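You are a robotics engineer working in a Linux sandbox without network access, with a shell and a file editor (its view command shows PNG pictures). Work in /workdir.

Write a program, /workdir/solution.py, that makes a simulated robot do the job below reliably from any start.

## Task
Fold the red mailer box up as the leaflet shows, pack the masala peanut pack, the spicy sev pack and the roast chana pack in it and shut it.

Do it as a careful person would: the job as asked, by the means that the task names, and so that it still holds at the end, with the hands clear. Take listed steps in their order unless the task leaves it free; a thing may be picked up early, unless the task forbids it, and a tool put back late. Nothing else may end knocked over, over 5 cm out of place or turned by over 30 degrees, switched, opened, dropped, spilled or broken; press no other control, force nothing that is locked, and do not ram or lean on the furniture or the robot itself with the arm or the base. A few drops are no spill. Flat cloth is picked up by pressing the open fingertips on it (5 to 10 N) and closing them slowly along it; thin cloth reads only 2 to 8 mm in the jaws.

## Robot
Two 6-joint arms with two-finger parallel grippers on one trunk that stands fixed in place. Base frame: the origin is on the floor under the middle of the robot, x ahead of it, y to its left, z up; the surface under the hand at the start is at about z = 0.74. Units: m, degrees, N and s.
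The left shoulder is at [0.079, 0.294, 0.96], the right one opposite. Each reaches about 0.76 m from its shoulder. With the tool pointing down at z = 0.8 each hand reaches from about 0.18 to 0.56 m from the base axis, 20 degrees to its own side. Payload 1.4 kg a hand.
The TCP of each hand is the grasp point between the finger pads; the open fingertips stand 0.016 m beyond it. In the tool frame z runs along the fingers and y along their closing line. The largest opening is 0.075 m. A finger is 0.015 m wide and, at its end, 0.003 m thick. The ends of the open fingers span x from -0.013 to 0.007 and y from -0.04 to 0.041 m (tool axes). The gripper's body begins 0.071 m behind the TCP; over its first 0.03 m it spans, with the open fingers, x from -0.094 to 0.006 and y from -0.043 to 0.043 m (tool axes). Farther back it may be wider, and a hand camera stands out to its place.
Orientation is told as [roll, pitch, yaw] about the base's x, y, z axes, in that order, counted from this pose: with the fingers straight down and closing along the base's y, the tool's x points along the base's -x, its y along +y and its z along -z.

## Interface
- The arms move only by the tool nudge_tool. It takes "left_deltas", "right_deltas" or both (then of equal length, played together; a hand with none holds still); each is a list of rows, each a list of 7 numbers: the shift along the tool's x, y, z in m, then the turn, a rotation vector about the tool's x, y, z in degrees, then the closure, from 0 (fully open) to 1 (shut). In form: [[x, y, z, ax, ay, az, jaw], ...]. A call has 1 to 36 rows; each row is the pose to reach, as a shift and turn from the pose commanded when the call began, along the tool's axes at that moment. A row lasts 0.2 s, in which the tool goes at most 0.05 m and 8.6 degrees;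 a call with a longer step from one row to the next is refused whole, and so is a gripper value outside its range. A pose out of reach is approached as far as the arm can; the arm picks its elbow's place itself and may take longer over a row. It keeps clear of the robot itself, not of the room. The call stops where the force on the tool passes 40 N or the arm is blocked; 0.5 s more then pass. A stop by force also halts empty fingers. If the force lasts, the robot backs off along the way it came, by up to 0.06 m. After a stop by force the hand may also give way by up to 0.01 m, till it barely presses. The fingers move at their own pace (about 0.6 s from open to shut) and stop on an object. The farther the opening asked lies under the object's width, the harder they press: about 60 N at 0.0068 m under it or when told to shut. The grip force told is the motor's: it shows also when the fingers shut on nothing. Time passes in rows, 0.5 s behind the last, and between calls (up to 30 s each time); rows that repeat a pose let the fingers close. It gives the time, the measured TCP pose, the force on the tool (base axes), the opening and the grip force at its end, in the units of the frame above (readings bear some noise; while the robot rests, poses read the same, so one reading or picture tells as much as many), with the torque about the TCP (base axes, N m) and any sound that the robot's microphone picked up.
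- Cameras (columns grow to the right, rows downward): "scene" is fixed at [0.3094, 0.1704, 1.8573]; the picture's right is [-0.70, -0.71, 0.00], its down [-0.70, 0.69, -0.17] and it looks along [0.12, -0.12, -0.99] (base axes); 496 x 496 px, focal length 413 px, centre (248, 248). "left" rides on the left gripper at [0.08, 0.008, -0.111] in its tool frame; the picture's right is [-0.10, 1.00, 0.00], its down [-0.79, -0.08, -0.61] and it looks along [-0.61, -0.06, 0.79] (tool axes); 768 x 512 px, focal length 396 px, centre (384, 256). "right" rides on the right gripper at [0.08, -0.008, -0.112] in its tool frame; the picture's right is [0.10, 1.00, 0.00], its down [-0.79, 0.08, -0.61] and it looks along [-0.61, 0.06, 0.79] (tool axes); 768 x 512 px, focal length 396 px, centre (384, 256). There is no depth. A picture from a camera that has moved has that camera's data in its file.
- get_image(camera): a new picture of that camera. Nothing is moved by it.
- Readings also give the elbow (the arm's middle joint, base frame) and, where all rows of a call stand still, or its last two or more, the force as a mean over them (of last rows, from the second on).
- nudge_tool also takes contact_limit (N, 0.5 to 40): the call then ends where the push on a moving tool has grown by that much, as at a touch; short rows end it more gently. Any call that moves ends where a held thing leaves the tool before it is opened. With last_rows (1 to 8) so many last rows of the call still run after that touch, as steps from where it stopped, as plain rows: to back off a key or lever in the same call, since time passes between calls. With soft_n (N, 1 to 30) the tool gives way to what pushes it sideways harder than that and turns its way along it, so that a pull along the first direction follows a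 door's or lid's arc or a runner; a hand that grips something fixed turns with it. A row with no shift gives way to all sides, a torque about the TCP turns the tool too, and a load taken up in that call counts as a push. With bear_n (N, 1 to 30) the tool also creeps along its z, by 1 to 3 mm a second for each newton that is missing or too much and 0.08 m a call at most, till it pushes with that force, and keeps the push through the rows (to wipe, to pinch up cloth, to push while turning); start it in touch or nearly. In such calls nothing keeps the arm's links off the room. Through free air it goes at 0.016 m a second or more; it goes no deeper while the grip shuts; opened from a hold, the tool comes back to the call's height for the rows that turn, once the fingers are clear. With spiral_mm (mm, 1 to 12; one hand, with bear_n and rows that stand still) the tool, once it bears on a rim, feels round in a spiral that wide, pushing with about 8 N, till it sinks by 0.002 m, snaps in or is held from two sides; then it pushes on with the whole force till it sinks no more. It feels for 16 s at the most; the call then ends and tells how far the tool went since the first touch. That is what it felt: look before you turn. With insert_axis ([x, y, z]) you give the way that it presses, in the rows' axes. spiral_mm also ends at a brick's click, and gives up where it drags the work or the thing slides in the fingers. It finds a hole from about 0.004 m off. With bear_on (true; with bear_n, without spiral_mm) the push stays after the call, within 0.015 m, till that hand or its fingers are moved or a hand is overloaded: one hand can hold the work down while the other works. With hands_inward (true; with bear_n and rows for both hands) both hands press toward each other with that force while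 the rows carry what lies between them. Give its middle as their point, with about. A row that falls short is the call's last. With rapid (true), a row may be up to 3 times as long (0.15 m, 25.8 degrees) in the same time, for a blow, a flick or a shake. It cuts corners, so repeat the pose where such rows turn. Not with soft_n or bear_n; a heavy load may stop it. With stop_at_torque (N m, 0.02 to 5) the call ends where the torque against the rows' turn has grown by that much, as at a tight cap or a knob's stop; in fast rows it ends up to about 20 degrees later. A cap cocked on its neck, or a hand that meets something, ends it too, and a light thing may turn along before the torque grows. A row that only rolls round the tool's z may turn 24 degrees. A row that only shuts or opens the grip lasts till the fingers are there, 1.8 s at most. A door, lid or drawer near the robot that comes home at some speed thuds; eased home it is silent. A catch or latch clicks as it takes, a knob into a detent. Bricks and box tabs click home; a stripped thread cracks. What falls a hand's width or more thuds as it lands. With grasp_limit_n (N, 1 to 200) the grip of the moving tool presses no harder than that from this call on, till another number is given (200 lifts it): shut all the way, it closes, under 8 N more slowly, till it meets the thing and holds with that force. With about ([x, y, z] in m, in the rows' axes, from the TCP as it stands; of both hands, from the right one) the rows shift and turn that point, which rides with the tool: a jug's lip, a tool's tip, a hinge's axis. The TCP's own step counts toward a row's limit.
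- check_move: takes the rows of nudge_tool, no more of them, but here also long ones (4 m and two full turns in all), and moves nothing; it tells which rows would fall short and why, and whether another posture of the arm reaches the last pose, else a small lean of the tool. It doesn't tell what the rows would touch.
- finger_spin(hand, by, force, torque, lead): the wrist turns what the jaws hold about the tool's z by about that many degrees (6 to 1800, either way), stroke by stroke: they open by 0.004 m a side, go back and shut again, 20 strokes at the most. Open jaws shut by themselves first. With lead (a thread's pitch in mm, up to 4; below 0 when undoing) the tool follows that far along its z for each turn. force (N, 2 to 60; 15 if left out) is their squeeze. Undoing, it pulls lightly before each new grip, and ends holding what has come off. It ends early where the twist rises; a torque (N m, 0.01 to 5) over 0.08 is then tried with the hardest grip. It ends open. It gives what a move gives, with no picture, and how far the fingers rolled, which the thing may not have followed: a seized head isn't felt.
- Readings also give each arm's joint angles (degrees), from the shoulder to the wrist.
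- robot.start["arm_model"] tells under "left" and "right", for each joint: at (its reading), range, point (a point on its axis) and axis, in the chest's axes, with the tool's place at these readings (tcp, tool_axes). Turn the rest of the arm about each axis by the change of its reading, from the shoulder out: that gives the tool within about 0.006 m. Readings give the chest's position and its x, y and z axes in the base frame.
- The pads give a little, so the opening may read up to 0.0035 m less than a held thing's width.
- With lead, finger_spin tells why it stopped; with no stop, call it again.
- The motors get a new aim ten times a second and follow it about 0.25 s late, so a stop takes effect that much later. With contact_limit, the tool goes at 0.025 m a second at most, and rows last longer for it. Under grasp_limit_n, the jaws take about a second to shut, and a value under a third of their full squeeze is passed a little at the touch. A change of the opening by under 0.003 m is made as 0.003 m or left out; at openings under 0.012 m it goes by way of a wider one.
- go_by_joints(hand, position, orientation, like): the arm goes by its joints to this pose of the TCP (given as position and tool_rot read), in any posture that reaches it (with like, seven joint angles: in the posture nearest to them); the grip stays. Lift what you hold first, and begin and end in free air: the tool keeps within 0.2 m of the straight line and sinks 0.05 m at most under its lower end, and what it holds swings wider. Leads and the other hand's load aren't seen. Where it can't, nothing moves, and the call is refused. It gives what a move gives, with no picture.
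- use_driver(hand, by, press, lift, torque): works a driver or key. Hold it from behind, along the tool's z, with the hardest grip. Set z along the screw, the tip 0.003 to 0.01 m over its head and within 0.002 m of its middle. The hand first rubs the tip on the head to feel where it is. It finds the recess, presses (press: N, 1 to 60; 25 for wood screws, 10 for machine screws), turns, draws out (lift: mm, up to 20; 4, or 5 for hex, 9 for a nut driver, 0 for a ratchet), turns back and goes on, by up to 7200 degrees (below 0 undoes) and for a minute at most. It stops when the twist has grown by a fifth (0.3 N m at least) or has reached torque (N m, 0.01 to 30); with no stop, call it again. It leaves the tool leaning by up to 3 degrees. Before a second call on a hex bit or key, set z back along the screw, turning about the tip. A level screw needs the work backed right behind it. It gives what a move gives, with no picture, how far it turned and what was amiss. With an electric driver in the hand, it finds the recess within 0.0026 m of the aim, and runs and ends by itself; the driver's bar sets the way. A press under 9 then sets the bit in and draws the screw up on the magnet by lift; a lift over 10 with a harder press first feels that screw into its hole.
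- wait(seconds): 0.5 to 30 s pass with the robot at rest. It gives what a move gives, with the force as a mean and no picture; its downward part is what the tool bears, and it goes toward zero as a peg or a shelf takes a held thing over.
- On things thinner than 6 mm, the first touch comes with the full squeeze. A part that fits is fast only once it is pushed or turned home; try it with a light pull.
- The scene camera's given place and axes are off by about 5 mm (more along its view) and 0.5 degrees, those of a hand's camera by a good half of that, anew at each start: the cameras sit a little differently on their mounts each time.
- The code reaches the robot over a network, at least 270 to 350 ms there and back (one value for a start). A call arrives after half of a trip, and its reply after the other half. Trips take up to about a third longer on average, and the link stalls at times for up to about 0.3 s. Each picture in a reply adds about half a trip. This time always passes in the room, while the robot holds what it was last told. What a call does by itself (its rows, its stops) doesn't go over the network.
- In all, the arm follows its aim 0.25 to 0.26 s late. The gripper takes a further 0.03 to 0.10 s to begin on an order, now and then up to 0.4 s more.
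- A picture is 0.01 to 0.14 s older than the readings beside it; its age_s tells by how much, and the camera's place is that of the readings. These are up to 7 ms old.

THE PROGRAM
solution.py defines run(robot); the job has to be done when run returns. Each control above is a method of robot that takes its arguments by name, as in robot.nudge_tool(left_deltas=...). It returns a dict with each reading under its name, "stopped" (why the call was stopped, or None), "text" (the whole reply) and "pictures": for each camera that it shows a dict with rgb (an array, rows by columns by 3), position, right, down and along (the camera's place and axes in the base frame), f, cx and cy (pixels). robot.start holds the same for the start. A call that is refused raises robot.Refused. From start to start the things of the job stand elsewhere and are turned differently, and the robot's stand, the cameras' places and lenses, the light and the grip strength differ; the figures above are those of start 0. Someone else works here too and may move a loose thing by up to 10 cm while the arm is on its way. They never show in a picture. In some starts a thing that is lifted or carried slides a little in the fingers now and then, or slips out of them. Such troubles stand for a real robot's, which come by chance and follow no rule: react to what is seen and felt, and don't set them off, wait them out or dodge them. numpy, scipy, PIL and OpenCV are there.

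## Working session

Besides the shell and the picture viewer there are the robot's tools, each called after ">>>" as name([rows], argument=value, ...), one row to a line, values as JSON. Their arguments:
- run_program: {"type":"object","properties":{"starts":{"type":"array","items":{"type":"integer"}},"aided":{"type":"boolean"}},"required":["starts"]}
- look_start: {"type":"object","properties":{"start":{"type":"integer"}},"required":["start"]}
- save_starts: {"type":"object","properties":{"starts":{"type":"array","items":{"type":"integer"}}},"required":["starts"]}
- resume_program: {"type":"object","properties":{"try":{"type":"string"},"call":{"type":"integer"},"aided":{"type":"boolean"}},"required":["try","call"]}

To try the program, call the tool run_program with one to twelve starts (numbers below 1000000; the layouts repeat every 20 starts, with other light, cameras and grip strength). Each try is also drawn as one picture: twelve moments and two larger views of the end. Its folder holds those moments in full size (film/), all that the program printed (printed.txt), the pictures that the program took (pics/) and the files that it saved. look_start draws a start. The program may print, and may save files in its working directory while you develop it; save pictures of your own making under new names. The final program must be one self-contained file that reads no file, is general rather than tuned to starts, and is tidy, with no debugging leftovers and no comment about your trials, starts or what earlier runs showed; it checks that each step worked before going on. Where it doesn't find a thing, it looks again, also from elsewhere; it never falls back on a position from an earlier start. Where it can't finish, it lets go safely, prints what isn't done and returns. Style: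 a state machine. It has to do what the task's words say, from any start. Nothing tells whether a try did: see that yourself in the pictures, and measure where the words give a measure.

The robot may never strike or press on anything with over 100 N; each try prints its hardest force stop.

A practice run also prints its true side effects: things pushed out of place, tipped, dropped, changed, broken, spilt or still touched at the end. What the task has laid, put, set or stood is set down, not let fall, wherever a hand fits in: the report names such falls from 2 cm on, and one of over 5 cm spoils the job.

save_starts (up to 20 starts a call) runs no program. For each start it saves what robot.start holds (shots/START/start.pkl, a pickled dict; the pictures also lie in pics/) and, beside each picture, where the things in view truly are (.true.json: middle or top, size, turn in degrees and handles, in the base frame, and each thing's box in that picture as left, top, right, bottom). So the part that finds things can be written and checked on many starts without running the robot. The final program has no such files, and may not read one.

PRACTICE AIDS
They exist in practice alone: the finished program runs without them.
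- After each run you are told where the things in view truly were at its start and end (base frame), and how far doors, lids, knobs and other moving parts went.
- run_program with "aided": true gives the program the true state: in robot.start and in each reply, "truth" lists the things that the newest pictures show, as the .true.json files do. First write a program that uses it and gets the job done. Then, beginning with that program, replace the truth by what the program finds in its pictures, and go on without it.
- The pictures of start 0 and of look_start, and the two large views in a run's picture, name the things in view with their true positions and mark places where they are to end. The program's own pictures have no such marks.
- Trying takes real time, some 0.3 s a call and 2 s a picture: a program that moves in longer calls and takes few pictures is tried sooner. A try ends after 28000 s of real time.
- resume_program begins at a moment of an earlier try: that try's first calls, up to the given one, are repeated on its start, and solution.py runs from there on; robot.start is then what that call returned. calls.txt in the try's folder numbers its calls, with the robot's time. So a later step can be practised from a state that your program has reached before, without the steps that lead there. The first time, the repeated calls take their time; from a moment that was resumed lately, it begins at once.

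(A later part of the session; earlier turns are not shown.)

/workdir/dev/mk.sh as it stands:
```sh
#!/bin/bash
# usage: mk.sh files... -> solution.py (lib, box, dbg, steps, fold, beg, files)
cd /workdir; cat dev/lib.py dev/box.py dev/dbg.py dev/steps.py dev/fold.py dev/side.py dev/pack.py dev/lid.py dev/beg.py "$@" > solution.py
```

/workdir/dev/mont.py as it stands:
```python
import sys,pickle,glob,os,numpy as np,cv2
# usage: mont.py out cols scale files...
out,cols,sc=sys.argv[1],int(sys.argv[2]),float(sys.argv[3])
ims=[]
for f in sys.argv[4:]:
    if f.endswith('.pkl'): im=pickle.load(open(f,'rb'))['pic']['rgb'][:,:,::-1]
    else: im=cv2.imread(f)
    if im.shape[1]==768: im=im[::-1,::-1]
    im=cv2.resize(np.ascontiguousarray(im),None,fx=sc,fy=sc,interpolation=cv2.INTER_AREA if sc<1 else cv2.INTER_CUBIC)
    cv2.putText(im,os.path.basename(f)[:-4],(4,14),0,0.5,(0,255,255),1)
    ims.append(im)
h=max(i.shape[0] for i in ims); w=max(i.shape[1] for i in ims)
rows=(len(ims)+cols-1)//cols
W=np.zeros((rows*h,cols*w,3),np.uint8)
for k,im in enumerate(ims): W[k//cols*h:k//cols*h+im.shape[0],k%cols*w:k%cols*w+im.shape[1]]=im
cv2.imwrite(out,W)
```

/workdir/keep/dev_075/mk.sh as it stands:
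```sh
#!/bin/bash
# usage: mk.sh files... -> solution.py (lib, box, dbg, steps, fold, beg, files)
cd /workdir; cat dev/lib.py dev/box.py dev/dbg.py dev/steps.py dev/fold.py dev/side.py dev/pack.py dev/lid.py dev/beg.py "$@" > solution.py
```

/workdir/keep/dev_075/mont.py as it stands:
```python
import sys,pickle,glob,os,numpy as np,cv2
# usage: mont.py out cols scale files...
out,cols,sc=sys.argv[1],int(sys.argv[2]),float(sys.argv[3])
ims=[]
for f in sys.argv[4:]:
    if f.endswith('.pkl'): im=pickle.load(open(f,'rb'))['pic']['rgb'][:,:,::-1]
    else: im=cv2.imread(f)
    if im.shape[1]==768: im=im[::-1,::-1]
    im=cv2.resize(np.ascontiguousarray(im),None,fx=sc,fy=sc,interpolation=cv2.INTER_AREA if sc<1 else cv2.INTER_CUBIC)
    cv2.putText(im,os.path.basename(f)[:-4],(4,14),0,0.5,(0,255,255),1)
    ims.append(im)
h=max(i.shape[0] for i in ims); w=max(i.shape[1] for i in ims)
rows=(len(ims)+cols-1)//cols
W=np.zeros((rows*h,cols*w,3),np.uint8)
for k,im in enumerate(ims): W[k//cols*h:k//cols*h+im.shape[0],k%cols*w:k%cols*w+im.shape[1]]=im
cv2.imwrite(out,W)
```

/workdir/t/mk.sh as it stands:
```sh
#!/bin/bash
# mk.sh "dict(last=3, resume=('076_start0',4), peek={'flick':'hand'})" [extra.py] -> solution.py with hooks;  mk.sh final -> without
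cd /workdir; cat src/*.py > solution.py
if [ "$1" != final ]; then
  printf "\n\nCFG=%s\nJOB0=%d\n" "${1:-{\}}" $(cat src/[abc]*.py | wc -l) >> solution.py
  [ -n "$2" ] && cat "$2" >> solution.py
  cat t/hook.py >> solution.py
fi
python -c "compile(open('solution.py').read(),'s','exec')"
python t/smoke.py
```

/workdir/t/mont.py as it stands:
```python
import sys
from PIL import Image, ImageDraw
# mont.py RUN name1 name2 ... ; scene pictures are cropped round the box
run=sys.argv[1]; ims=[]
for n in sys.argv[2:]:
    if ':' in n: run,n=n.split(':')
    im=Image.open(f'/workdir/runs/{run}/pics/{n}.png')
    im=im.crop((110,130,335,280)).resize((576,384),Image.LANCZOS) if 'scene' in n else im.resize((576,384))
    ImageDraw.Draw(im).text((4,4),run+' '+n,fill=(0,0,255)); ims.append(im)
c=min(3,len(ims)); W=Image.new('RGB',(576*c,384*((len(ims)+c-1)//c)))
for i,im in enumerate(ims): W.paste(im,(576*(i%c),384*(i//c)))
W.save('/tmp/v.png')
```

View /tmp/v.png

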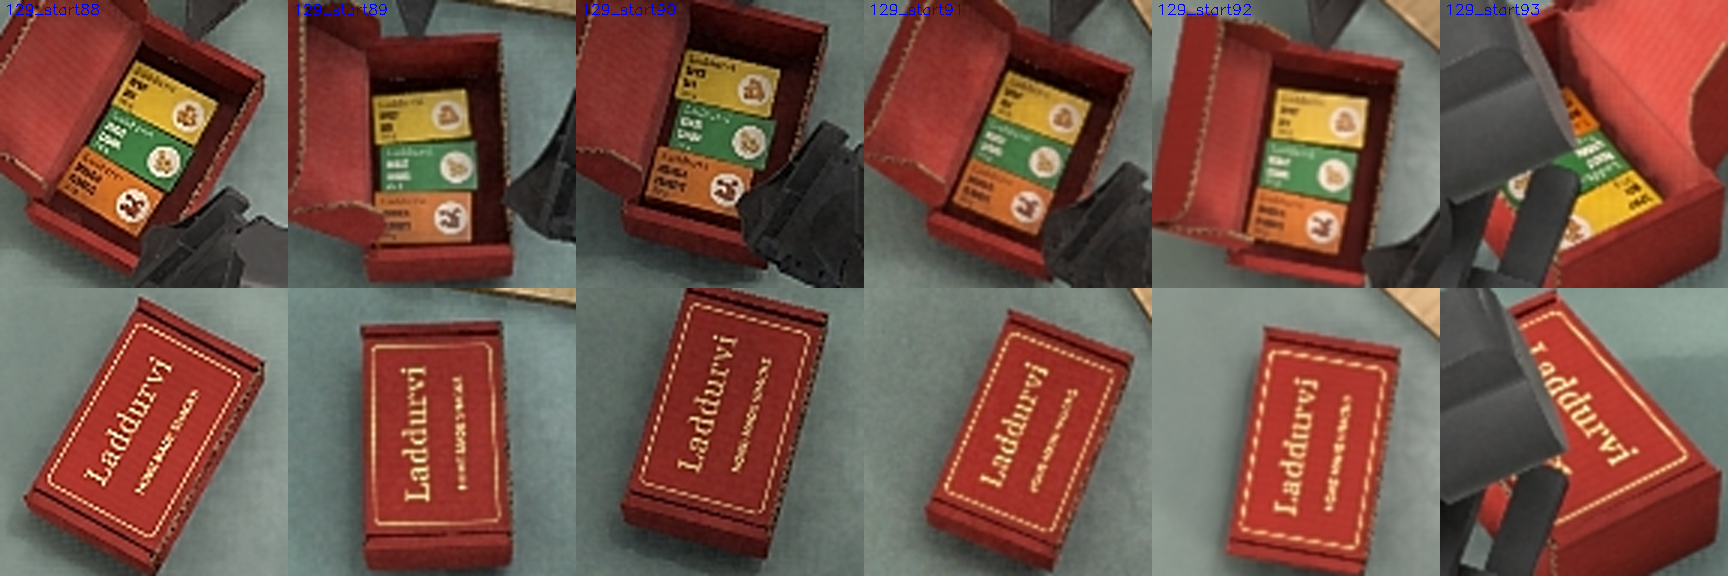

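>>> run_program(starts=[94,95,96,97,98,99])

```text
start 94: the program ran to its end; ended at 934 s after 490 calls; force stops 0; side effects: none; picture: runs/130_start94/film.png
truly, at the start (base frame, m): red mailer box middle [0.382, 0.169, 0.741], turned -104.0 degrees; masala peanut pack middle [0.342, -0.178, 0.757], turned -101.0 degrees; red mailer box inside top [0.386, 0.168, 0.743], turned -104.0 degrees; spicy sev pack middle [0.417, -0.188, 0.757], turned -98.0 degrees; roast chana pack middle [0.493, -0.198, 0.757], turned -95.0 degrees; pack tray middle [0.417, -0.188, 0.747], turned -98.0 degrees; red mailer box right inner wall middle [0.335, -0.022, 0.741], turned to 0.0 degrees (shut 90.0, open 0.0); red mailer box right front ear middle [0.269, 0.079, 0.741], turned to -0.0 degrees (shut 90.0, open 0.0); red mailer box right wall top middle [0.343, 0.012, 0.741], turned to 0.0 degrees (shut 90.0, open 0.0); red mailer box front wall middle [0.296, 0.191, 0.741], turned to 0.0 degrees (shut 90.0, open 0.0); red mailer box right outer wall middle [0.352, 0.047, 0.741], turned to -0.0 degrees (shut 90.0, open 0.0); red mailer box right back ear middle [0.439, 0.037, 0.741], turned to 0.0 degrees (shut 90.0, open 0.0); red mailer box right lid wing middle [0.528, 0.024, 0.741], turned to 0.0 degrees (shut 90.0, open 0.0); red mailer box left front ear middle [0.325, 0.302, 0.741], turned to -0.0 degrees (shut 90.0, open 0.0); red mailer box back wall middle [0.469, 0.148, 0.741], turned to -0.0 degrees (shut 90.0, open 0.0); red mailer box left outer wall middle [0.413, 0.292, 0.741], turned to -0.0 degrees (shut 90.0, open 0.0)
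truly, at the end (base frame, m): red mailer box middle [0.434, 0.063, 0.741], turned -66.0 degrees; pack tray middle [0.417, -0.188, 0.747], turned -98.0 degrees; red mailer box right wall top middle [0.47, -0.019, 0.807], turned to 81.5 degrees (shut 90.0, open 0.0); red mailer box right outer wall middle [0.472, -0.023, 0.774], turned to 89.6 degrees (shut 90.0, open 0.0); red mailer box right lid wing middle [0.468, -0.011, 0.78], turned to 90.5 degrees (shut 90.0, open 0.0); red mailer box right inner wall middle [0.469, -0.016, 0.776], turned to 97.8 degrees (shut 90.0, open 0.0); red mailer box front wall middle [0.382, 0.04, 0.774], turned to 89.2 degrees (shut 90.0, open 0.0); red mailer box left wall top middle [0.398, 0.146, 0.807], turned to 82.4 degrees (shut 90.0, open 0.0); red mailer box tuck flap middle [0.385, 0.042, 0.773], turned to 88.4 degrees (shut 90.0, open 0.0); red mailer box left outer wall middle [0.397, 0.149, 0.774], turned to 89.6 degrees (shut 90.0, open 0.0); red mailer box lid middle [0.434, 0.063, 0.804], turned to 91.2 degrees (shut 90.0, open 0.0); red mailer box left inner wall middle [0.4, 0.142, 0.775], turned to 96.9 degrees (shut 90.0, open 0.0); red mailer box left lid wing middle [0.403, 0.137, 0.78], turned to 94.7 degrees (shut 90.0, open 0.0); red mailer box back wall middle [0.485, 0.086, 0.774], turned to 91.2 degrees (shut 90.0, open 0.0)
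truly, parts that move: red mailer box right inner wall turns from 90 (shut) to 0 (open) degrees: 0 at the start, 0 to 106.7 on the way, 97.8 at the end; red mailer box right front ear turns from 90 (shut) to 0 (open) degrees: -0 at the start, -45.2 to 165.4 on the way, 89.5 at the end; red mailer box right wall top turns from 90 (shut) to 0 (open) degrees: 0 at the start, 0 to 98.4 on the way, 81.5 at the end; red mailer box front wall turns from 90 (shut) to 0 (open) degrees: 0 at the start, 0 to 152.1 on the way, 89.2 at the end; red mailer box right outer wall turns from 90 (shut) to 0 (open) degrees: -0 at the start, -0 to 90.4 on the way, 89.6 at the end; red mailer box right back ear turns from 90 (shut) to 0 (open) degrees: 0 at the start, -69.2 to 167.8 on the way, 89.5 at the end; red mailer box right lid wing turns from 90 (shut) to 0 (open) degrees: 0 at the start, -0.1 to 166 on the way, 90.5 at the end; red mailer box left front ear turns from 90 (shut) to 0 (open) degrees: -0 at the start, -45.2 to 163 on the way, 89.5 at the end
The box is folded, packed and shut.

start 95: the program ran to its end; ended at 1070 s after 560 calls; force stops 0; side effects: none; picture: runs/130_start95/film.png
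truly, at the start (base frame, m): red mailer box middle [0.425, 0.2, 0.741], turned -118.0 degrees; masala peanut pack middle [0.336, -0.166, 0.757], turned -87.0 degrees; red mailer box inside top [0.429, 0.199, 0.743], turned -118.0 degrees; spicy sev pack middle [0.411, -0.158, 0.757], turned -84.0 degrees; roast chana pack middle [0.487, -0.15, 0.757], turned -81.0 degrees; red mailer box right front ear middle [0.294, 0.139, 0.741], turned to -0.0 degrees (shut 90.0, open 0.0); red mailer box right outer wall middle [0.367, 0.089, 0.741], turned to -0.0 degrees (shut 90.0, open 0.0); red mailer box right wall top middle [0.35, 0.057, 0.741], turned to 0.0 degrees (shut 90.0, open 0.0); red mailer box right inner wall middle [0.334, 0.026, 0.741], turned to 0.0 degrees (shut 90.0, open 0.0); red mailer box front wall middle [0.346, 0.242, 0.741], turned to 0.0 degrees (shut 90.0, open 0.0); red mailer box right back ear middle [0.449, 0.058, 0.741], turned to 0.0 degrees (shut 90.0, open 0.0); pack tray middle [0.411, -0.158, 0.747], turned -84.0 degrees; red mailer box back wall middle [0.504, 0.159, 0.741], turned to -0.0 degrees (shut 90.0, open 0.0); red mailer box right lid wing middle [0.532, 0.025, 0.741], turned to 0.0 degrees (shut 90.0, open 0.0); red mailer box left front ear middle [0.401, 0.343, 0.741], turned to -0.0 degrees (shut 90.0, open 0.0); red mailer box left outer wall middle [0.483, 0.312, 0.741], turned to -0.0 degrees (shut 90.0, open 0.0)
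truly, at the end (base frame, m): red mailer box middle [0.418, 0.067, 0.741], turned -66.0 degrees; pack tray middle [0.411, -0.158, 0.747], turned -84.0 degrees; red mailer box right wall top middle [0.455, -0.015, 0.807], turned to 82.3 degrees (shut 90.0, open 0.0); red mailer box right outer wall middle [0.456, -0.018, 0.774], turned to 89.6 degrees (shut 90.0, open 0.0); red mailer box right inner wall middle [0.453, -0.011, 0.775], turned to 97.0 degrees (shut 90.0, open 0.0); red mailer box right lid wing middle [0.452, -0.005, 0.78], turned to 94.6 degrees (shut 90.0, open 0.0); red mailer box front wall middle [0.366, 0.044, 0.774], turned to 89.3 degrees (shut 90.0, open 0.0); red mailer box tuck flap middle [0.369, 0.045, 0.773], turned to 88.4 degrees (shut 90.0, open 0.0); red mailer box left wall top middle [0.381, 0.15, 0.807], turned to 81.3 degrees (shut 90.0, open 0.0); red mailer box lid middle [0.418, 0.068, 0.804], turned to 91.2 degrees (shut 90.0, open 0.0); red mailer box left outer wall middle [0.379, 0.153, 0.774], turned to 89.6 degrees (shut 90.0, open 0.0); red mailer box left inner wall middle [0.382, 0.146, 0.776], turned to 98.0 degrees (shut 90.0, open 0.0); red mailer box left lid wing middle [0.385, 0.143, 0.78], turned to 89.8 degrees (shut 90.0, open 0.0); red mailer box back wall middle [0.469, 0.09, 0.774], turned to 91.1 degrees (shut 90.0, open 0.0)
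truly, parts that move: red mailer box right front ear turns from 90 (shut) to 0 (open) degrees: -0 at the start, -58.6 to 167 on the way, 89.5 at the end; red mailer box right outer wall turns from 90 (shut) to 0 (open) degrees: -0 at the start, -0 to 90.4 on the way, 89.6 at the end; red mailer box right wall top turns from 90 (shut) to 0 (open) degrees: 0 at the start, 0 to 98.5 on the way, 82.3 at the end; red mailer box right inner wall turns from 90 (shut) to 0 (open) degrees: 0 at the start, 0 to 104.5 on the way, 97 at the end; red mailer box front wall turns from 90 (shut) to 0 (open) degrees: 0 at the start, 0 to 155.7 on the way, 89.3 at the end; red mailer box right back ear turns from 90 (shut) to 0 (open) degrees: 0 at the start, -69.5 to 166.6 on the way, 89.5 at the end; red mailer box back wall turns from 90 (shut) to 0 (open) degrees: -0 at the start, -0 to 158.8 on the way, 91.1 at the end; red mailer box right lid wing turns from 90 (shut) to 0 (open) degrees: 0 at the start, 0 to 169.7 on the way, 94.6 at the end
Trouble while trying to shut the lid: stopped in row 8 (left hand): the held thing left the tool; the commanded pose is now the measured one
The box is folded, packed and shut.

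start 96: the program ran to its end; ended at 889 s after 434 calls; force stops 0; side effects: none; picture: runs/130_start96/film.png
truly, at the start (base frame, m): red mailer box middle [0.371, 0.198, 0.741], turned -117.0 degrees; masala peanut pack middle [0.368, -0.134, 0.757], turned -118.0 degrees; red mailer box inside top [0.375, 0.197, 0.743], turned -117.0 degrees; spicy sev pack middle [0.437, -0.166, 0.757], turned -115.0 degrees; roast chana pack middle [0.506, -0.198, 0.757], turned -112.0 degrees; red mailer box front wall middle [0.293, 0.239, 0.741], turned to 0.0 degrees (shut 90.0, open 0.0); red mailer box back wall middle [0.451, 0.157, 0.741], turned to -0.0 degrees (shut 90.0, open 0.0); red mailer box left outer wall middle [0.429, 0.31, 0.741], turned to -0.0 degrees (shut 90.0, open 0.0); red mailer box left front ear middle [0.346, 0.341, 0.741], turned to -0.0 degrees (shut 90.0, open 0.0); red mailer box right outer wall middle [0.313, 0.087, 0.741], turned to -0.0 degrees (shut 90.0, open 0.0); red mailer box left back ear middle [0.502, 0.26, 0.741], turned to 0.0 degrees (shut 90.0, open 0.0); red mailer box right front ear middle [0.241, 0.137, 0.741], turned to -0.0 degrees (shut 90.0, open 0.0); red mailer box left wall top middle [0.446, 0.342, 0.741], turned to 0.0 degrees (shut 90.0, open 0.0); red mailer box right back ear middle [0.396, 0.056, 0.741], turned to 0.0 degrees (shut 90.0, open 0.0); pack tray middle [0.437, -0.166, 0.747], turned -115.0 degrees; red mailer box right wall top middle [0.297, 0.055, 0.741], turned to 0.0 degrees (shut 90.0, open 0.0)
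truly, at the end (base frame, m): red mailer box middle [0.425, 0.172, 0.741], turned -82.0 degrees; masala peanut pack middle [0.368, -0.134, 0.757], turned -118.0 degrees; red mailer box inside top [0.429, 0.173, 0.743], turned -82.0 degrees; spicy sev pack middle [0.437, -0.166, 0.757], turned -115.0 degrees; roast chana pack middle [0.506, -0.198, 0.757], turned -112.0 degrees; red mailer box left lid wing middle [0.493, 0.289, 0.855], turned to -1.4 degrees (shut 90.0, open 0.0); red mailer box left inner wall middle [0.398, 0.363, 0.759], turned to -0.3 degrees (shut 90.0, open 0.0); red mailer box left wall top middle [0.402, 0.332, 0.743], turned to 27.3 degrees (shut 90.0, open 0.0); red mailer box left front ear middle [0.366, 0.275, 0.774], turned to 36.6 degrees (shut 90.0, open 0.0); red mailer box left back ear middle [0.444, 0.269, 0.773], turned to 82.9 degrees (shut 90.0, open 0.0); pack tray middle [0.437, -0.166, 0.747], turned -115.0 degrees; red mailer box left outer wall middle [0.407, 0.297, 0.742], turned to 0.0 degrees (shut 90.0, open 0.0); red mailer box tuck flap middle [0.546, 0.189, 0.93], turned to -1.2 degrees (shut 90.0, open 0.0); red mailer box lid middle [0.508, 0.184, 0.855], turned to -25.4 degrees (shut 90.0, open 0.0); red mailer box back wall middle [0.482, 0.18, 0.774], turned to 88.4 degrees (shut 90.0, open 0.0); red mailer box right inner wall middle [0.453, -0.023, 0.744], turned to 1.3 degrees (shut 90.0, open 0.0)
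truly, parts that move: red mailer box front wall turns from 90 (shut) to 0 (open) degrees: 0 at the start, 0 to 160.9 on the way, 86.1 at the end; red mailer box back wall turns from 90 (shut) to 0 (open) degrees: -0 at the start, -0 to 160.1 on the way, 88.4 at the end; red mailer box left outer wall turns from 90 (shut) to 0 (open) degrees: -0 at the start, -0 to 5.7 on the way, 0 at the end; red mailer box left front ear turns from 90 (shut) to 0 (open) degrees: -0 at the start, -76.7 to 36.6 on the way, 36.6 at the end; red mailer box right outer wall turns from 90 (shut) to 0 (open) degrees: -0 at the start, -0 to 8.2 on the way, 0.7 at the end; red mailer box left back ear turns from 90 (shut) to 0 (open) degrees: 0 at the start, -74.4 to 172 on the way, 82.9 at the end; red mailer box right front ear turns from 90 (shut) to 0 (open) degrees: -0 at the start, -76.7 to 0.1 on the way, -26.6 at the end; red mailer box left wall top turns from 90 (shut) to 0 (open) degrees: 0 at the start, 0 to 39.6 on the way, 27.3 at the end
Trouble while trying to close the left side: the left side does not close
Trouble while trying to close the left side: the left side does not close
Trouble while trying to close the left side: the left side does not close
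Trouble while trying to close the left side: the left side does not close
Trouble while trying to close the left side: the left side does not close
Not done: close the left side, lock the left side, close the right side, lock the right side, fold the right wing, fold the left wing, fold the tuck flap, crease the tuck flap, pack the masala peanut pack, pack the spicy sev pack, pack the roast chana pack, shut the lid

start 97: the program ran to its end; ended at 957 s after 500 calls; force stops 1, the hardest at 40 N; side effects: none; picture: runs/130_start97/film.png
truly, at the start (base frame, m): red mailer box middle [0.422, 0.131, 0.741], turned -118.0 degrees; masala peanut pack middle [0.376, -0.184, 0.757], turned -99.0 degrees; red mailer box inside top [0.425, 0.129, 0.743], turned -118.0 degrees; spicy sev pack middle [0.451, -0.193, 0.757], turned -96.0 degrees; roast chana pack middle [0.527, -0.201, 0.757], turned -93.0 degrees; red mailer box right front ear middle [0.291, 0.07, 0.741], turned to -0.0 degrees (shut 90.0, open 0.0); red mailer box front wall middle [0.343, 0.172, 0.741], turned to 0.0 degrees (shut 90.0, open 0.0); red mailer box right outer wall middle [0.363, 0.019, 0.741], turned to -0.0 degrees (shut 90.0, open 0.0); red mailer box right wall top middle [0.347, -0.012, 0.741], turned to 0.0 degrees (shut 90.0, open 0.0); red mailer box right inner wall middle [0.33, -0.044, 0.741], turned to 0.0 degrees (shut 90.0, open 0.0); red mailer box right back ear middle [0.446, -0.012, 0.741], turned to 0.0 degrees (shut 90.0, open 0.0); red mailer box back wall middle [0.501, 0.09, 0.741], turned to -0.0 degrees (shut 90.0, open 0.0); red mailer box left front ear middle [0.397, 0.274, 0.741], turned to -0.0 degrees (shut 90.0, open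 0.0); pack tray middle [0.451, -0.193, 0.747], turned -96.0 degrees; red mailer box left outer wall middle [0.48, 0.243, 0.741], turned to -0.0 degrees (shut 90.0, open 0.0); red mailer box left wall top middle [0.497, 0.274, 0.741], turned to 0.0 degrees (shut 90.0, open 0.0)
truly, at the end (base frame, m): red mailer box middle [0.414, 0.063, 0.741], turned -64.0 degrees; pack tray middle [0.451, -0.193, 0.747], turned -96.0 degrees; red mailer box right wall top middle [0.453, -0.018, 0.807], turned to 81.5 degrees (shut 90.0, open 0.0); red mailer box right outer wall middle [0.455, -0.021, 0.774], turned to 89.6 degrees (shut 90.0, open 0.0); red mailer box right inner wall middle [0.452, -0.015, 0.776], turned to 97.8 degrees (shut 90.0, open 0.0); red mailer box right lid wing middle [0.451, -0.01, 0.78], turned to 90.5 degrees (shut 90.0, open 0.0); red mailer box front wall middle [0.363, 0.038, 0.774], turned to 89.2 degrees (shut 90.0, open 0.0); red mailer box tuck flap middle [0.365, 0.039, 0.773], turned to 88.4 degrees (shut 90.0, open 0.0); red mailer box left wall top middle [0.375, 0.144, 0.807], turned to 81.6 degrees (shut 90.0, open 0.0); red mailer box lid middle [0.414, 0.063, 0.804], turned to 91.2 degrees (shut 90.0, open 0.0); red mailer box left outer wall middle [0.373, 0.147, 0.774], turned to 89.6 degrees (shut 90.0, open 0.0); red mailer box left inner wall middle [0.377, 0.141, 0.776], turned to 97.7 degrees (shut 90.0, open 0.0); red mailer box left lid wing middle [0.379, 0.138, 0.78], turned to 89.1 degrees (shut 90.0, open 0.0); red mailer box back wall middle [0.464, 0.087, 0.774], turned to 91.1 degrees (shut 90.0, open 0.0)
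truly, parts that move: red mailer box right front ear turns from 90 (shut) to 0 (open) degrees: -0 at the start, -77.2 to 168 on the way, 89.5 at the end; red mailer box front wall turns from 90 (shut) to 0 (open) degrees: 0 at the start, 0 to 161 on the way, 89.2 at the end; red mailer box right outer wall turns from 90 (shut) to 0 (open) degrees: -0 at the start, -0 to 90.4 on the way, 89.6 at the end; red mailer box right wall top turns from 90 (shut) to 0 (open) degrees: 0 at the start, 0 to 98.2 on the way, 81.5 at the end; red mailer box right inner wall turns from 90 (shut) to 0 (open) degrees: 0 at the start, 0 to 109.7 on the way, 97.8 at the end; red mailer box right back ear turns from 90 (shut) to 0 (open) degrees: 0 at the start, -70.4 to 163.6 on the way, 89.5 at the end; red mailer box back wall turns from 90 (shut) to 0 (open) degrees: -0 at the start, -0 to 158.6 on the way, 91.1 at the end; red mailer box left front ear turns from 90 (shut) to 0 (open) degrees: -0 at the start, -77.2 to 164.8 on the way, 89.5 at the end
Trouble while trying to prop the lid up: stopped in row 4 (right hand): the force on the tool passed its limit at 40 N (the readings are from after the stop); the commanded pose is now the measured one
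The box is folded, packed and shut.

start 98: the program ran to its end; ended at 942 s after 477 calls; force stops 0; side effects: none; picture: runs/130_start98/film.png
truly, at the start (base frame, m): red mailer box middle [0.363, 0.115, 0.741], turned -71.0 degrees; masala peanut pack middle [0.362, -0.19, 0.757], turned -89.0 degrees; red mailer box inside top [0.367, 0.116, 0.743], turned -71.0 degrees; spicy sev pack middle [0.438, -0.185, 0.757], turned -86.0 degrees; roast chana pack middle [0.514, -0.18, 0.757], turned -83.0 degrees; pack tray middle [0.438, -0.185, 0.747], turned -86.0 degrees; red mailer box right inner wall middle [0.426, -0.072, 0.741], turned to 0.0 degrees (shut 90.0, open 0.0); red mailer box right wall top middle [0.415, -0.039, 0.741], turned to 0.0 degrees (shut 90.0, open 0.0); red mailer box right front ear middle [0.317, -0.022, 0.741], turned to -0.0 degrees (shut 90.0, open 0.0); red mailer box front wall middle [0.279, 0.087, 0.741], turned to 0.0 degrees (shut 90.0, open 0.0); red mailer box right outer wall middle [0.404, -0.005, 0.741], turned to -0.0 degrees (shut 90.0, open 0.0); red mailer box left front ear middle [0.244, 0.196, 0.741], turned to -0.0 degrees (shut 90.0, open 0.0); red mailer box left outer wall middle [0.323, 0.234, 0.741], turned to -0.0 degrees (shut 90.0, open 0.0); red mailer box right back ear middle [0.483, 0.034, 0.741], turned to 0.0 degrees (shut 90.0, open 0.0); red mailer box back wall middle [0.448, 0.143, 0.741], turned to -0.0 degrees (shut 90.0, open 0.0); red mailer box left wall top middle [0.312, 0.268, 0.741], turned to 0.0 degrees (shut 90.0, open 0.0)
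truly, at the end (base frame, m): red mailer box middle [0.421, 0.069, 0.741], turned -63.0 degrees; pack tray middle [0.438, -0.185, 0.747], turned -86.0 degrees; red mailer box right wall top middle [0.462, -0.011, 0.807], turned to 81.0 degrees (shut 90.0, open 0.0); red mailer box right outer wall middle [0.463, -0.014, 0.774], turned to 89.6 degrees (shut 90.0, open 0.0); red mailer box right inner wall middle [0.46, -0.008, 0.776], turned to 98.3 degrees (shut 90.0, open 0.0); red mailer box front wall middle [0.37, 0.043, 0.774], turned to 89.2 degrees (shut 90.0, open 0.0); red mailer box tuck flap middle [0.373, 0.045, 0.773], turned to 88.4 degrees (shut 90.0, open 0.0); red mailer box left wall top middle [0.38, 0.15, 0.807], turned to 82.4 degrees (shut 90.0, open 0.0); red mailer box lid middle [0.421, 0.069, 0.804], turned to 91.2 degrees (shut 90.0, open 0.0); red mailer box left outer wall middle [0.379, 0.153, 0.774], turned to 89.6 degrees (shut 90.0, open 0.0); red mailer box left inner wall middle [0.382, 0.146, 0.775], turned to 96.9 degrees (shut 90.0, open 0.0); red mailer box left lid wing middle [0.385, 0.142, 0.78], turned to 91.7 degrees (shut 90.0, open 0.0); red mailer box back wall middle [0.471, 0.095, 0.774], turned to 91.1 degrees (shut 90.0, open 0.0)
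truly, parts that move: red mailer box right inner wall turns from 90 (shut) to 0 (open) degrees: 0 at the start, 0 to 111.6 on the way, 98.3 at the end; red mailer box right wall top turns from 90 (shut) to 0 (open) degrees: 0 at the start, 0 to 98.7 on the way, 81 at the end; red mailer box right front ear turns from 90 (shut) to 0 (open) degrees: -0 at the start, -76.1 to 166.3 on the way, 89.5 at the end; red mailer box front wall turns from 90 (shut) to 0 (open) degrees: 0 at the start, 0 to 160.7 on the way, 89.2 at the end; red mailer box right outer wall turns from 90 (shut) to 0 (open) degrees: -0 at the start, -0 to 90.4 on the way, 89.6 at the end; red mailer box left front ear turns from 90 (shut) to 0 (open) degrees: -0 at the start, -76.1 to 164.5 on the way, 89.5 at the end; red mailer box left outer wall turns from 90 (shut) to 0 (open) degrees: -0 at the start, -0 to 90.4 on the way, 89.6 at the end; red mailer box right back ear turns from 90 (shut) to 0 (open) degrees: 0 at the start, -74.3 to 171.4 on the way, 89.5 at the end
The box is folded, packed and shut.

start 99: the program ran to its end; ended at 954 s after 503 calls; force stops 0; side effects: none; picture: runs/130_start99/film.png
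truly, at the start (base frame, m): red mailer box middle [0.428, 0.128, 0.741], turned -90.0 degrees; masala peanut pack middle [0.35, -0.177, 0.757], turned -89.0 degrees; red mailer box inside top [0.432, 0.128, 0.743], turned -90.0 degrees; spicy sev pack middle [0.426, -0.171, 0.757], turned -86.0 degrees; roast chana pack middle [0.502, -0.166, 0.757], turned -83.0 degrees; red mailer box front wall middle [0.339, 0.128, 0.741], turned to 0.0 degrees (shut 90.0, open 0.0); pack tray middle [0.426, -0.172, 0.747], turned -86.0 degrees; red mailer box right front ear middle [0.34, 0.013, 0.741], turned to -0.0 degrees (shut 90.0, open 0.0); red mailer box right inner wall middle [0.427, -0.069, 0.741], turned to 0.0 degrees (shut 90.0, open 0.0); red mailer box right wall top middle [0.428, -0.034, 0.741], turned to 0.0 degrees (shut 90.0, open 0.0); red mailer box right outer wall middle [0.428, 0.002, 0.741], turned to -0.0 degrees (shut 90.0, open 0.0); red mailer box left front ear middle [0.341, 0.243, 0.741], turned to -0.0 degrees (shut 90.0, open 0.0); red mailer box left outer wall middle [0.429, 0.254, 0.741], turned to -0.0 degrees (shut 90.0, open 0.0); red mailer box back wall middle [0.517, 0.127, 0.741], turned to -0.0 degrees (shut 90.0, open 0.0); red mailer box right back ear middle [0.515, 0.012, 0.741], turned to 0.0 degrees (shut 90.0, open 0.0); red mailer box left wall top middle [0.429, 0.29, 0.741], turned to 0.0 degrees (shut 90.0, open 0.0)
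truly, at the end (base frame, m): red mailer box middle [0.423, 0.058, 0.741], turned -64.0 degrees; pack tray middle [0.426, -0.172, 0.747], turned -86.0 degrees; red mailer box right wall top middle [0.463, -0.023, 0.807], turned to 81.0 degrees (shut 90.0, open 0.0); red mailer box right outer wall middle [0.464, -0.026, 0.774], turned to 89.6 degrees (shut 90.0, open 0.0); red mailer box right inner wall middle [0.461, -0.019, 0.776], turned to 98.3 degrees (shut 90.0, open 0.0); red mailer box right lid wing middle [0.46, -0.013, 0.78], turned to 94.0 degrees (shut 90.0, open 0.0); red mailer box front wall middle [0.372, 0.033, 0.774], turned to 89.2 degrees (shut 90.0, open 0.0); red mailer box tuck flap middle [0.375, 0.034, 0.773], turned to 88.4 degrees (shut 90.0, open 0.0); red mailer box lid middle [0.423, 0.058, 0.804], turned to 91.2 degrees (shut 90.0, open 0.0); red mailer box left wall top middle [0.383, 0.139, 0.807], turned to 82.1 degrees (shut 90.0, open 0.0); red mailer box left outer wall middle [0.382, 0.142, 0.774], turned to 89.6 degrees (shut 90.0, open 0.0); red mailer box left inner wall middle [0.385, 0.136, 0.775], turned to 97.3 degrees (shut 90.0, open 0.0); red mailer box left lid wing middle [0.388, 0.131, 0.78], turned to 93.4 degrees (shut 90.0, open 0.0); red mailer box back wall middle [0.473, 0.083, 0.774], turned to 91.1 degrees (shut 90.0, open 0.0)
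truly, parts that move: red mailer box front wall turns from 90 (shut) to 0 (open) degrees: 0 at the start, 0 to 160.5 on the way, 89.2 at the end; red mailer box right front ear turns from 90 (shut) to 0 (open) degrees: -0 at the start, -75.2 to 167.7 on the way, 89.5 at the end; red mailer box right inner wall turns from 90 (shut) to 0 (open) degrees: 0 at the start, 0 to 111.5 on the way, 98.3 at the end; red mailer box right wall top turns from 90 (shut) to 0 (open) degrees: 0 at the start, 0 to 98.2 on the way, 81 at the end; red mailer box right outer wall turns from 90 (shut) to 0 (open) degrees: -0 at the start, -0 to 90.4 on the way, 89.6 at the end; red mailer box left front ear turns from 90 (shut) to 0 (open) degrees: -0 at the start, -75.2 to 163.3 on the way, 89.5 at the end; red mailer box left outer wall turns from 90 (shut) to 0 (open) degrees: -0 at the start, -0 to 90.4 on the way, 89.6 at the end; red mailer box back wall turns from 90 (shut) to 0 (open) degrees: -0 at the start, -0 to 160.5 on the way, 91.1 at the end
The box is folded, packed and shut.
```

```bash
cd /workdir; cmp solution.py keep/final_129.py && echo same; sed -n 452,597p src/d_job.py; ls runs/130_start96/pics | grep png | sed -n '30,75p' | tr '\n' ' '
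```

```text
same
    def hold_front(self, angle):
        """Pinch the front wall with the right hand, set it to an angle and lean on it."""
        def aim(height, **more):
            wall = rot(EY, angle - 90)
            return self.box.aim(vec(-HALF_X, -55, CARD / 2) + wall @ (height * EZ), wall @ tool(90, 56), **more)

        self.hover('right', aim(120, gap=52))
        self.arms.move('right', aim(80), aim(32), pace=20)
        self.pinch('right', 30)
        self.lean('right', 15)
        self.eyes.expect({'front': angle}, min(4, self.eyes.doubt['front'] + 1))

    def fold_ear(self, hand, wall):
        """Fold an ear so far in that it springs back to lie along the side."""
        s, end, name = SIDE[hand], 1 if wall == 'back' else -1, f'{hand} {wall} ear'

        def aim(angle, push=0, radius=40, up=0):
            along, normal = vec(-end * sind(angle), s * cosd(angle), 0), vec(-end * cosd(angle), -s * sind(angle), 0)
            if wall == 'back':
                R = tool(-s * np.interp(angle, (-60, 20), (88, 65)), np.interp(angle, (20, 60, 155), (32, 40, 43)),
                         s * np.interp(angle, (10, 75), (-75, 0)))  # rolled at first, to pass under the wing
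            else:
                R = tool(-s * np.interp(angle, (-45, 60, 155), (74, 92, 105)), 42)
            return self.box.aim(vec(end * HALF_X, s * 89.8, 22 + up) + radius * along - 4 * normal, R,
                                push * normal, gap=0)

        for push in vec(2.4, 3, 3.6) + 0.4 * self.repeats:
            first = min(self.box.angles[name], 0) - (40 if wall == 'back' else 28)
            start, outward = aim(first, 0, 50), self.box.R @ (s * EY)
            self.eyes.expect({name: 85}, 10)
            self.arms.swing(**{hand: [start.shifted(55 * outward + 40 * EZ, gap=0)]})
            self.arms.move(hand, start.shifted(40 * outward + 8 * EZ), start, pace=25)
            self.arms.move(hand, *[aim(angle, push) for angle in np.linspace(first + 25, 156, 13)], pace=18)
            self.arms.move(hand, aim(130), aim(100), aim(75, 0, 45), aim(60, 0, 95, 25), pace=22)
            self.arms.swing(**{hand: [self.box.aim((0, s * 210, 75), tool(-s * 85, 60), gap=OPEN)]})
            if self.eyes.look('scene', hand) < 12 and self.box.angles[name] > 70:
                return
        raise Trouble(f'the {name} does not stay in')

    def straighten_walls(self):
        """Nudge the back wall and tilt the held front wall upright, or the side won't close over their ears."""
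        arms, box = self.arms, self.box

        def aim(x, y, z=36, push=0):
            return box.aim((x, y, z), tool(-82, 34, -75), -push * EX, gap=0)

        arms.swing(left=[aim(40, 190, 70), aim(90, 150, 45)])
        arms.move('left', aim(85, 76), aim(60, 76, push=3), pace=20, rest=1)
        arms.move('left', aim(80, 76), aim(85, 150, 45), aim(40, 190, 70), pace=20)
        arms.move('right', arms.aim['right'].turned(box.world((-HALF_X, 0, CARD / 2)), rot(box.R @ EY, 5)))

    def raise_side(self, hand):
        """Tip the held box, get under the flat side, raise it and bend its inner wall over the ears."""
        arms, box, s, holder = self.arms, self.box, SIDE[hand], OTHER[hand]

        def under(outer, top, inner, push, lean, gap):
            R, t = box.panel(f'{hand} inner', {f'{hand} outer': outer, f'{hand} top': top, f'{hand} inner': inner})
            return box.aim(R @ vec(0, s * 210, -5) + t, leaning_out(hand, lean), push * R[:, 2],
                           at=(0, -s * gap / 2, 16), gap=gap)

        level, low = arms.here(holder), leaning_out(hand, 52)
        arms.swing(**{hand: [box.aim((20, s * 275, 70), low, gap=0)]})
        tipped = level.turned(box.world((0, -s * HALF_Y, 0)), rot(box.R @ EX, s * 13))
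        arms.move(holder, level, tipped.shifted(3 * EZ), pace=15)
        arms.move(hand, box.aim((0, s * 255, 31), low), box.aim((0, s * 205, 28), low), pace=20)
        arms.move(holder, level, level.but(push=-15 * EZ), pace=15)
        arms.move(hand, *[under(a, 8, 8, 1.6, np.interp(a, (30, 90), (52, 15)), np.interp(a, (55, 90), (0, OPEN)))
                          for a in np.linspace(25, 90, 6)], pace=20)
        arms.move(hand, *[under(90, top, 13, 2.5, lean, OPEN) for top, lean in ((25, 8), (45, 3), (65, 0))], pace=15)
        arms.move(hand, self.astride(hand, 43, 68, 75, 90, 2.5), self.astride(hand, 44, 52, 72, 110, 2.5), pace=8)

    def raise_side_again(self, hand):
        """Push a side that has sprung half open upright with the outer finger, and set the other on its inner wall."""
        s, first = SIDE[hand], np.clip(self.box.angles[f'{hand} outer'] - 20, 15, 60)

        def behind(angle, radius=57, push=0):
            along, normal = vec(0, s * cosd(angle), sind(angle)), vec(0, -s * sind(angle), cosd(angle))
            return self.box.aim(vec(8, s * HALF_Y, CARD / 2) + radius * along - 2 * normal,
                                leaning_out(hand, np.interp(angle, (35, 90), (54, 12))), push * normal,
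                                at=(0, s * OPEN / 2, 16), gap=OPEN)

        self.arms.swing(**{hand: [behind(first, 140)]})
        self.arms.move(hand, behind(first), *[behind(angle, push=2) for angle in np.linspace(first + 15, 90, 5)],
                       pace=15)
        self.arms.move(hand, self.astride(hand, 42, 66, 54, 110), self.astride(hand, 44, 52, 54, 110, 2.5), pace=8)

    def astride(self, hand, y, z, gap, angle, push=0):
        """The aim that has the inner fingertip at a place in the box, pushing on a wall that is bent by an angle."""
        s = SIDE[hand]
        return self.box.aim((8, s * y, z), tool(0, 65), push * vec(0, -s * cosd(angle), -sind(angle)),
                            at=(0, -s * gap / 2, 16), gap=gap)

    def roll_side(self, hand):
        """Sweep the inner wall down and close the fingers on the whole side."""
        arms = self.arms
        arms.move(hand, *[self.astride(hand, *row) for row in (
            (46, 46, 56, 117, 2.5), (51, 36, 47, 130, 2.5), (55, 28, 42, 141, 2.5), (60, 19, 37, 151, 2),
            (66, 11, 31, 159, 2))], pace=4, rest=1)
        arms.move(hand, self.astride(hand, 76, 10, 18, 170, 2), self.astride(hand, 85, 10, 9.6, 180).but(gap=0),
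                  pace=4, rest=2)
        arms.move(hand, self.at_side(hand, 12))
        thickness = arms.width(hand)
        arms.jaws(hand, thickness + 14)
        require(6 < thickness < 11, f'the {hand} side does not close')

    def seat_tabs(self, hand):
        """Pinch the side lightly and lean on it till its tabs click; rocking lets the fingers creep down."""
        arms = self.arms
        for squeeze in (10, 6, 10, 4, 12, 7):
            if self.is_locked(hand):
                break
            arms.move(hand, self.at_side(hand, 34, gap=18), pace=20)
            self.pinch(hand, squeeze)
            for force, rock in ((8, 0), (15, 0), (15, 8), (15, 8), (20, 0), (20, 8), (20, 8)):
                if self.is_locked(hand) or arms.where(hand)[2] < TABLE + 14:
                    break
                self.lean(hand, force, 8)
                if rock and not self.is_locked(hand):
                    aim, axis = arms.aim[hand], self.box.R @ EY
                    arms.move(hand, *[aim.turned(aim.point, rot(axis, angle)) for angle in (rock, -rock, 0)], bend=6)
            self.lean(hand, 0, 15)
            arms.jaws(hand, 18)
        arms.jaws(hand, 30 if self.is_locked(hand) else 55)
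        arms.move(hand, self.at_side(hand, 30), self.at_side(hand, 110))

    def close_side(self, hand):
        """While the other hand holds the box, fold the ears in, roll the side over them and seat it."""
        sprung = self.is_folded(**{f'{hand} outer': 25, f'{hand} inner': 35})
        if hand == 'left':
            self.hold_front(82)
        else:
            self.carry_by_side(SIDE_POSE['right'])
            self.lean('left', 15)
        if not sprung:
            self.fold_ear(hand, 'back')
            self.fold_ear(hand, 'front')
        if hand == 'left':
            self.straighten_walls()
        self.eyes.expect(closed_side(hand))
        self.eyes.expect({'front': 88, 'back': 88}, 1.5)
        (self.raise_side_again if sprung else self.raise_side)(hand)
        self.roll_side(hand)
        self.seat_tabs(hand)
        self.let_go(OTHER[hand])

    def hold_side(self, hand):
073_right.png 075_scene.png 076_right.png 087_scene.png 088_left.png 095_scene.png 096_left.png 106_scene.png 107_left.png 108_right.png 110_scene.png 111_left.png 136_scene.png 137_left.png 138_right.png 142_scene.png 143_right.png 149_scene.png 150_left.png 169_scene.png 170_left.png 171_right.png 174_scene.png 175_right.png 181_scene.png 182_left.png 198_scene.png 199_left.png 200_right.png 202_scene.png 203_left.png 207_scene.png 208_right.png 212_scene.png 213_left.png 214_right.png 216_scene.png 217_right.png 227_scene.png 228_left.png 234_scene.png 235_left.png 260_scene.png 261_left.png 262_right.png 264_scene.png 
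```

```bash
cd /workdir; ls runs/130_start96/pics | grep png | sed -n '20,30p' | tr '\n' ' '; python t/mont.py 130_start96 088_left 096_left 107_left 137_left 150_left 170_left; python - <<'EOF'
from PIL import Image
im=Image.open('/tmp/v.png'); im.resize((im.width*5//6,im.height*5//6)).save('/tmp/v.png')
EOF
```

```text
047_scene.png 048_left.png 056_scene.png 057_left.png 059_scene.png 060_left.png 068_scene.png 069_left.png 071_scene.png 072_left.png 073_right.png 
```

View /tmp/v.png

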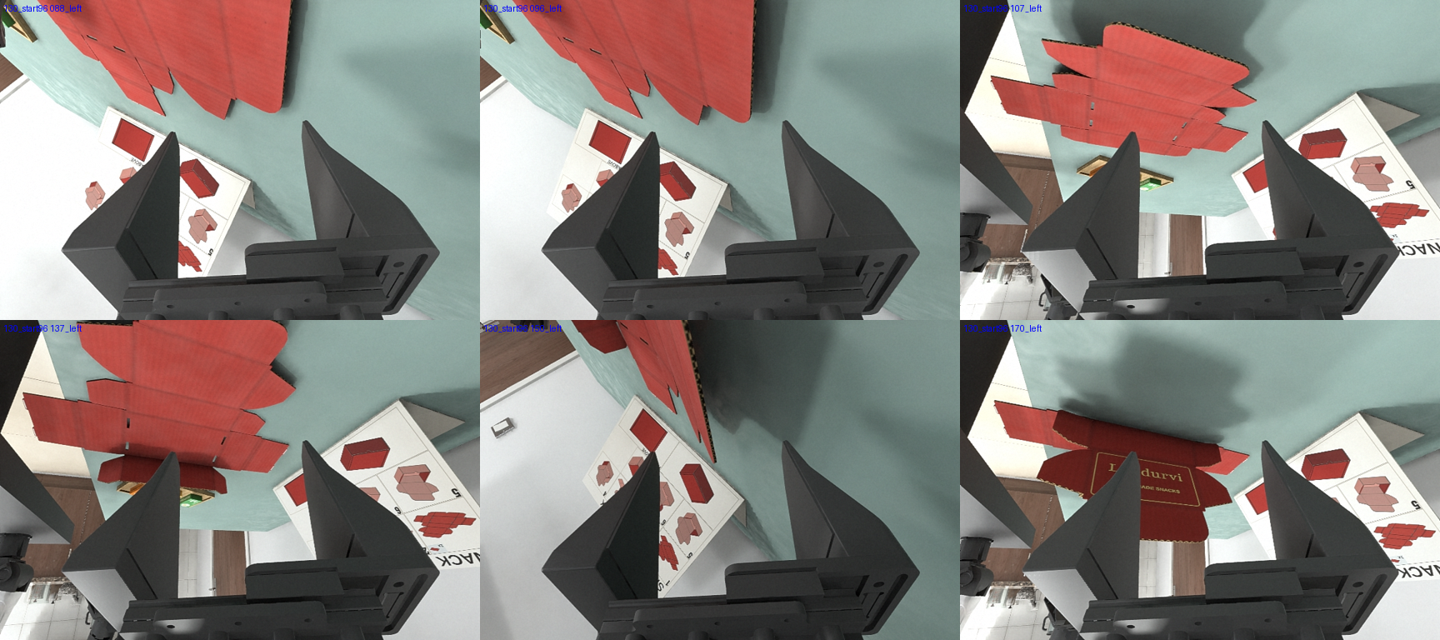

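```bash
cd /workdir; ls runs/130_start96/pics | grep png | sed -n '74,125p' | sed 's/.png//' | tr '\n' ' '; python t/mont.py 130_start96 213_left 228_left 235_left 227_scene 234_scene 260_scene; python - <<'EOF'
from PIL import Image
im=Image.open('/tmp/v.png'); im.resize((im.width*5//6,im.height*5//6)).save('/tmp/v.png')
EOF
```

```text
262_right 264_scene 265_right 274_scene 275_left 281_scene 282_left 306_scene 307_left 308_right 310_scene 311_right 320_scene 321_left 327_scene 328_left 334_scene 335_left 359_scene 360_left 361_right 363_scene 364_left 368_scene 369_right 373_scene 374_left 375_right 377_scene 378_right 387_scene 388_left 394_scene 395_left 419_scene 420_left 421_right 423_scene 424_right 433_scene 434_left 440_scene 441_left 465_scene 466_left 467_right 
```

View /tmp/v.png

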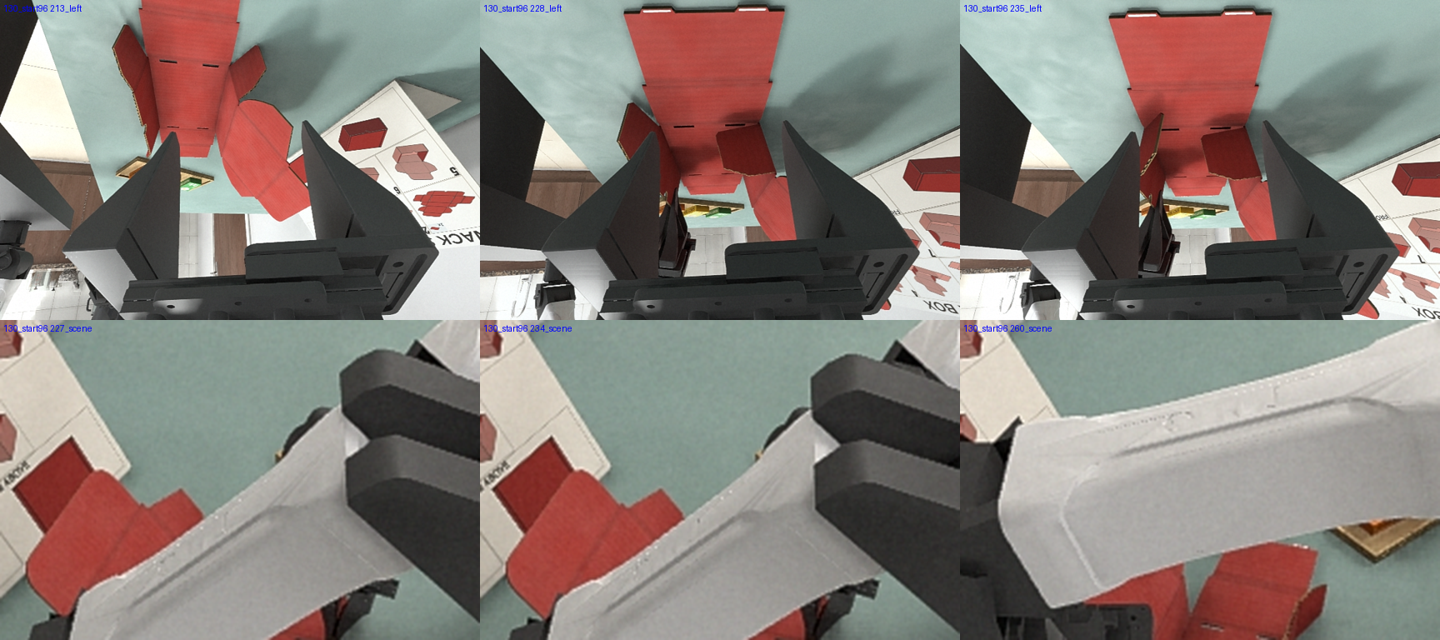

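```bash
cd /workdir; t/mk.sh "dict(last=4,tries=2)" | tail -1
```

```text
smoke ok
```

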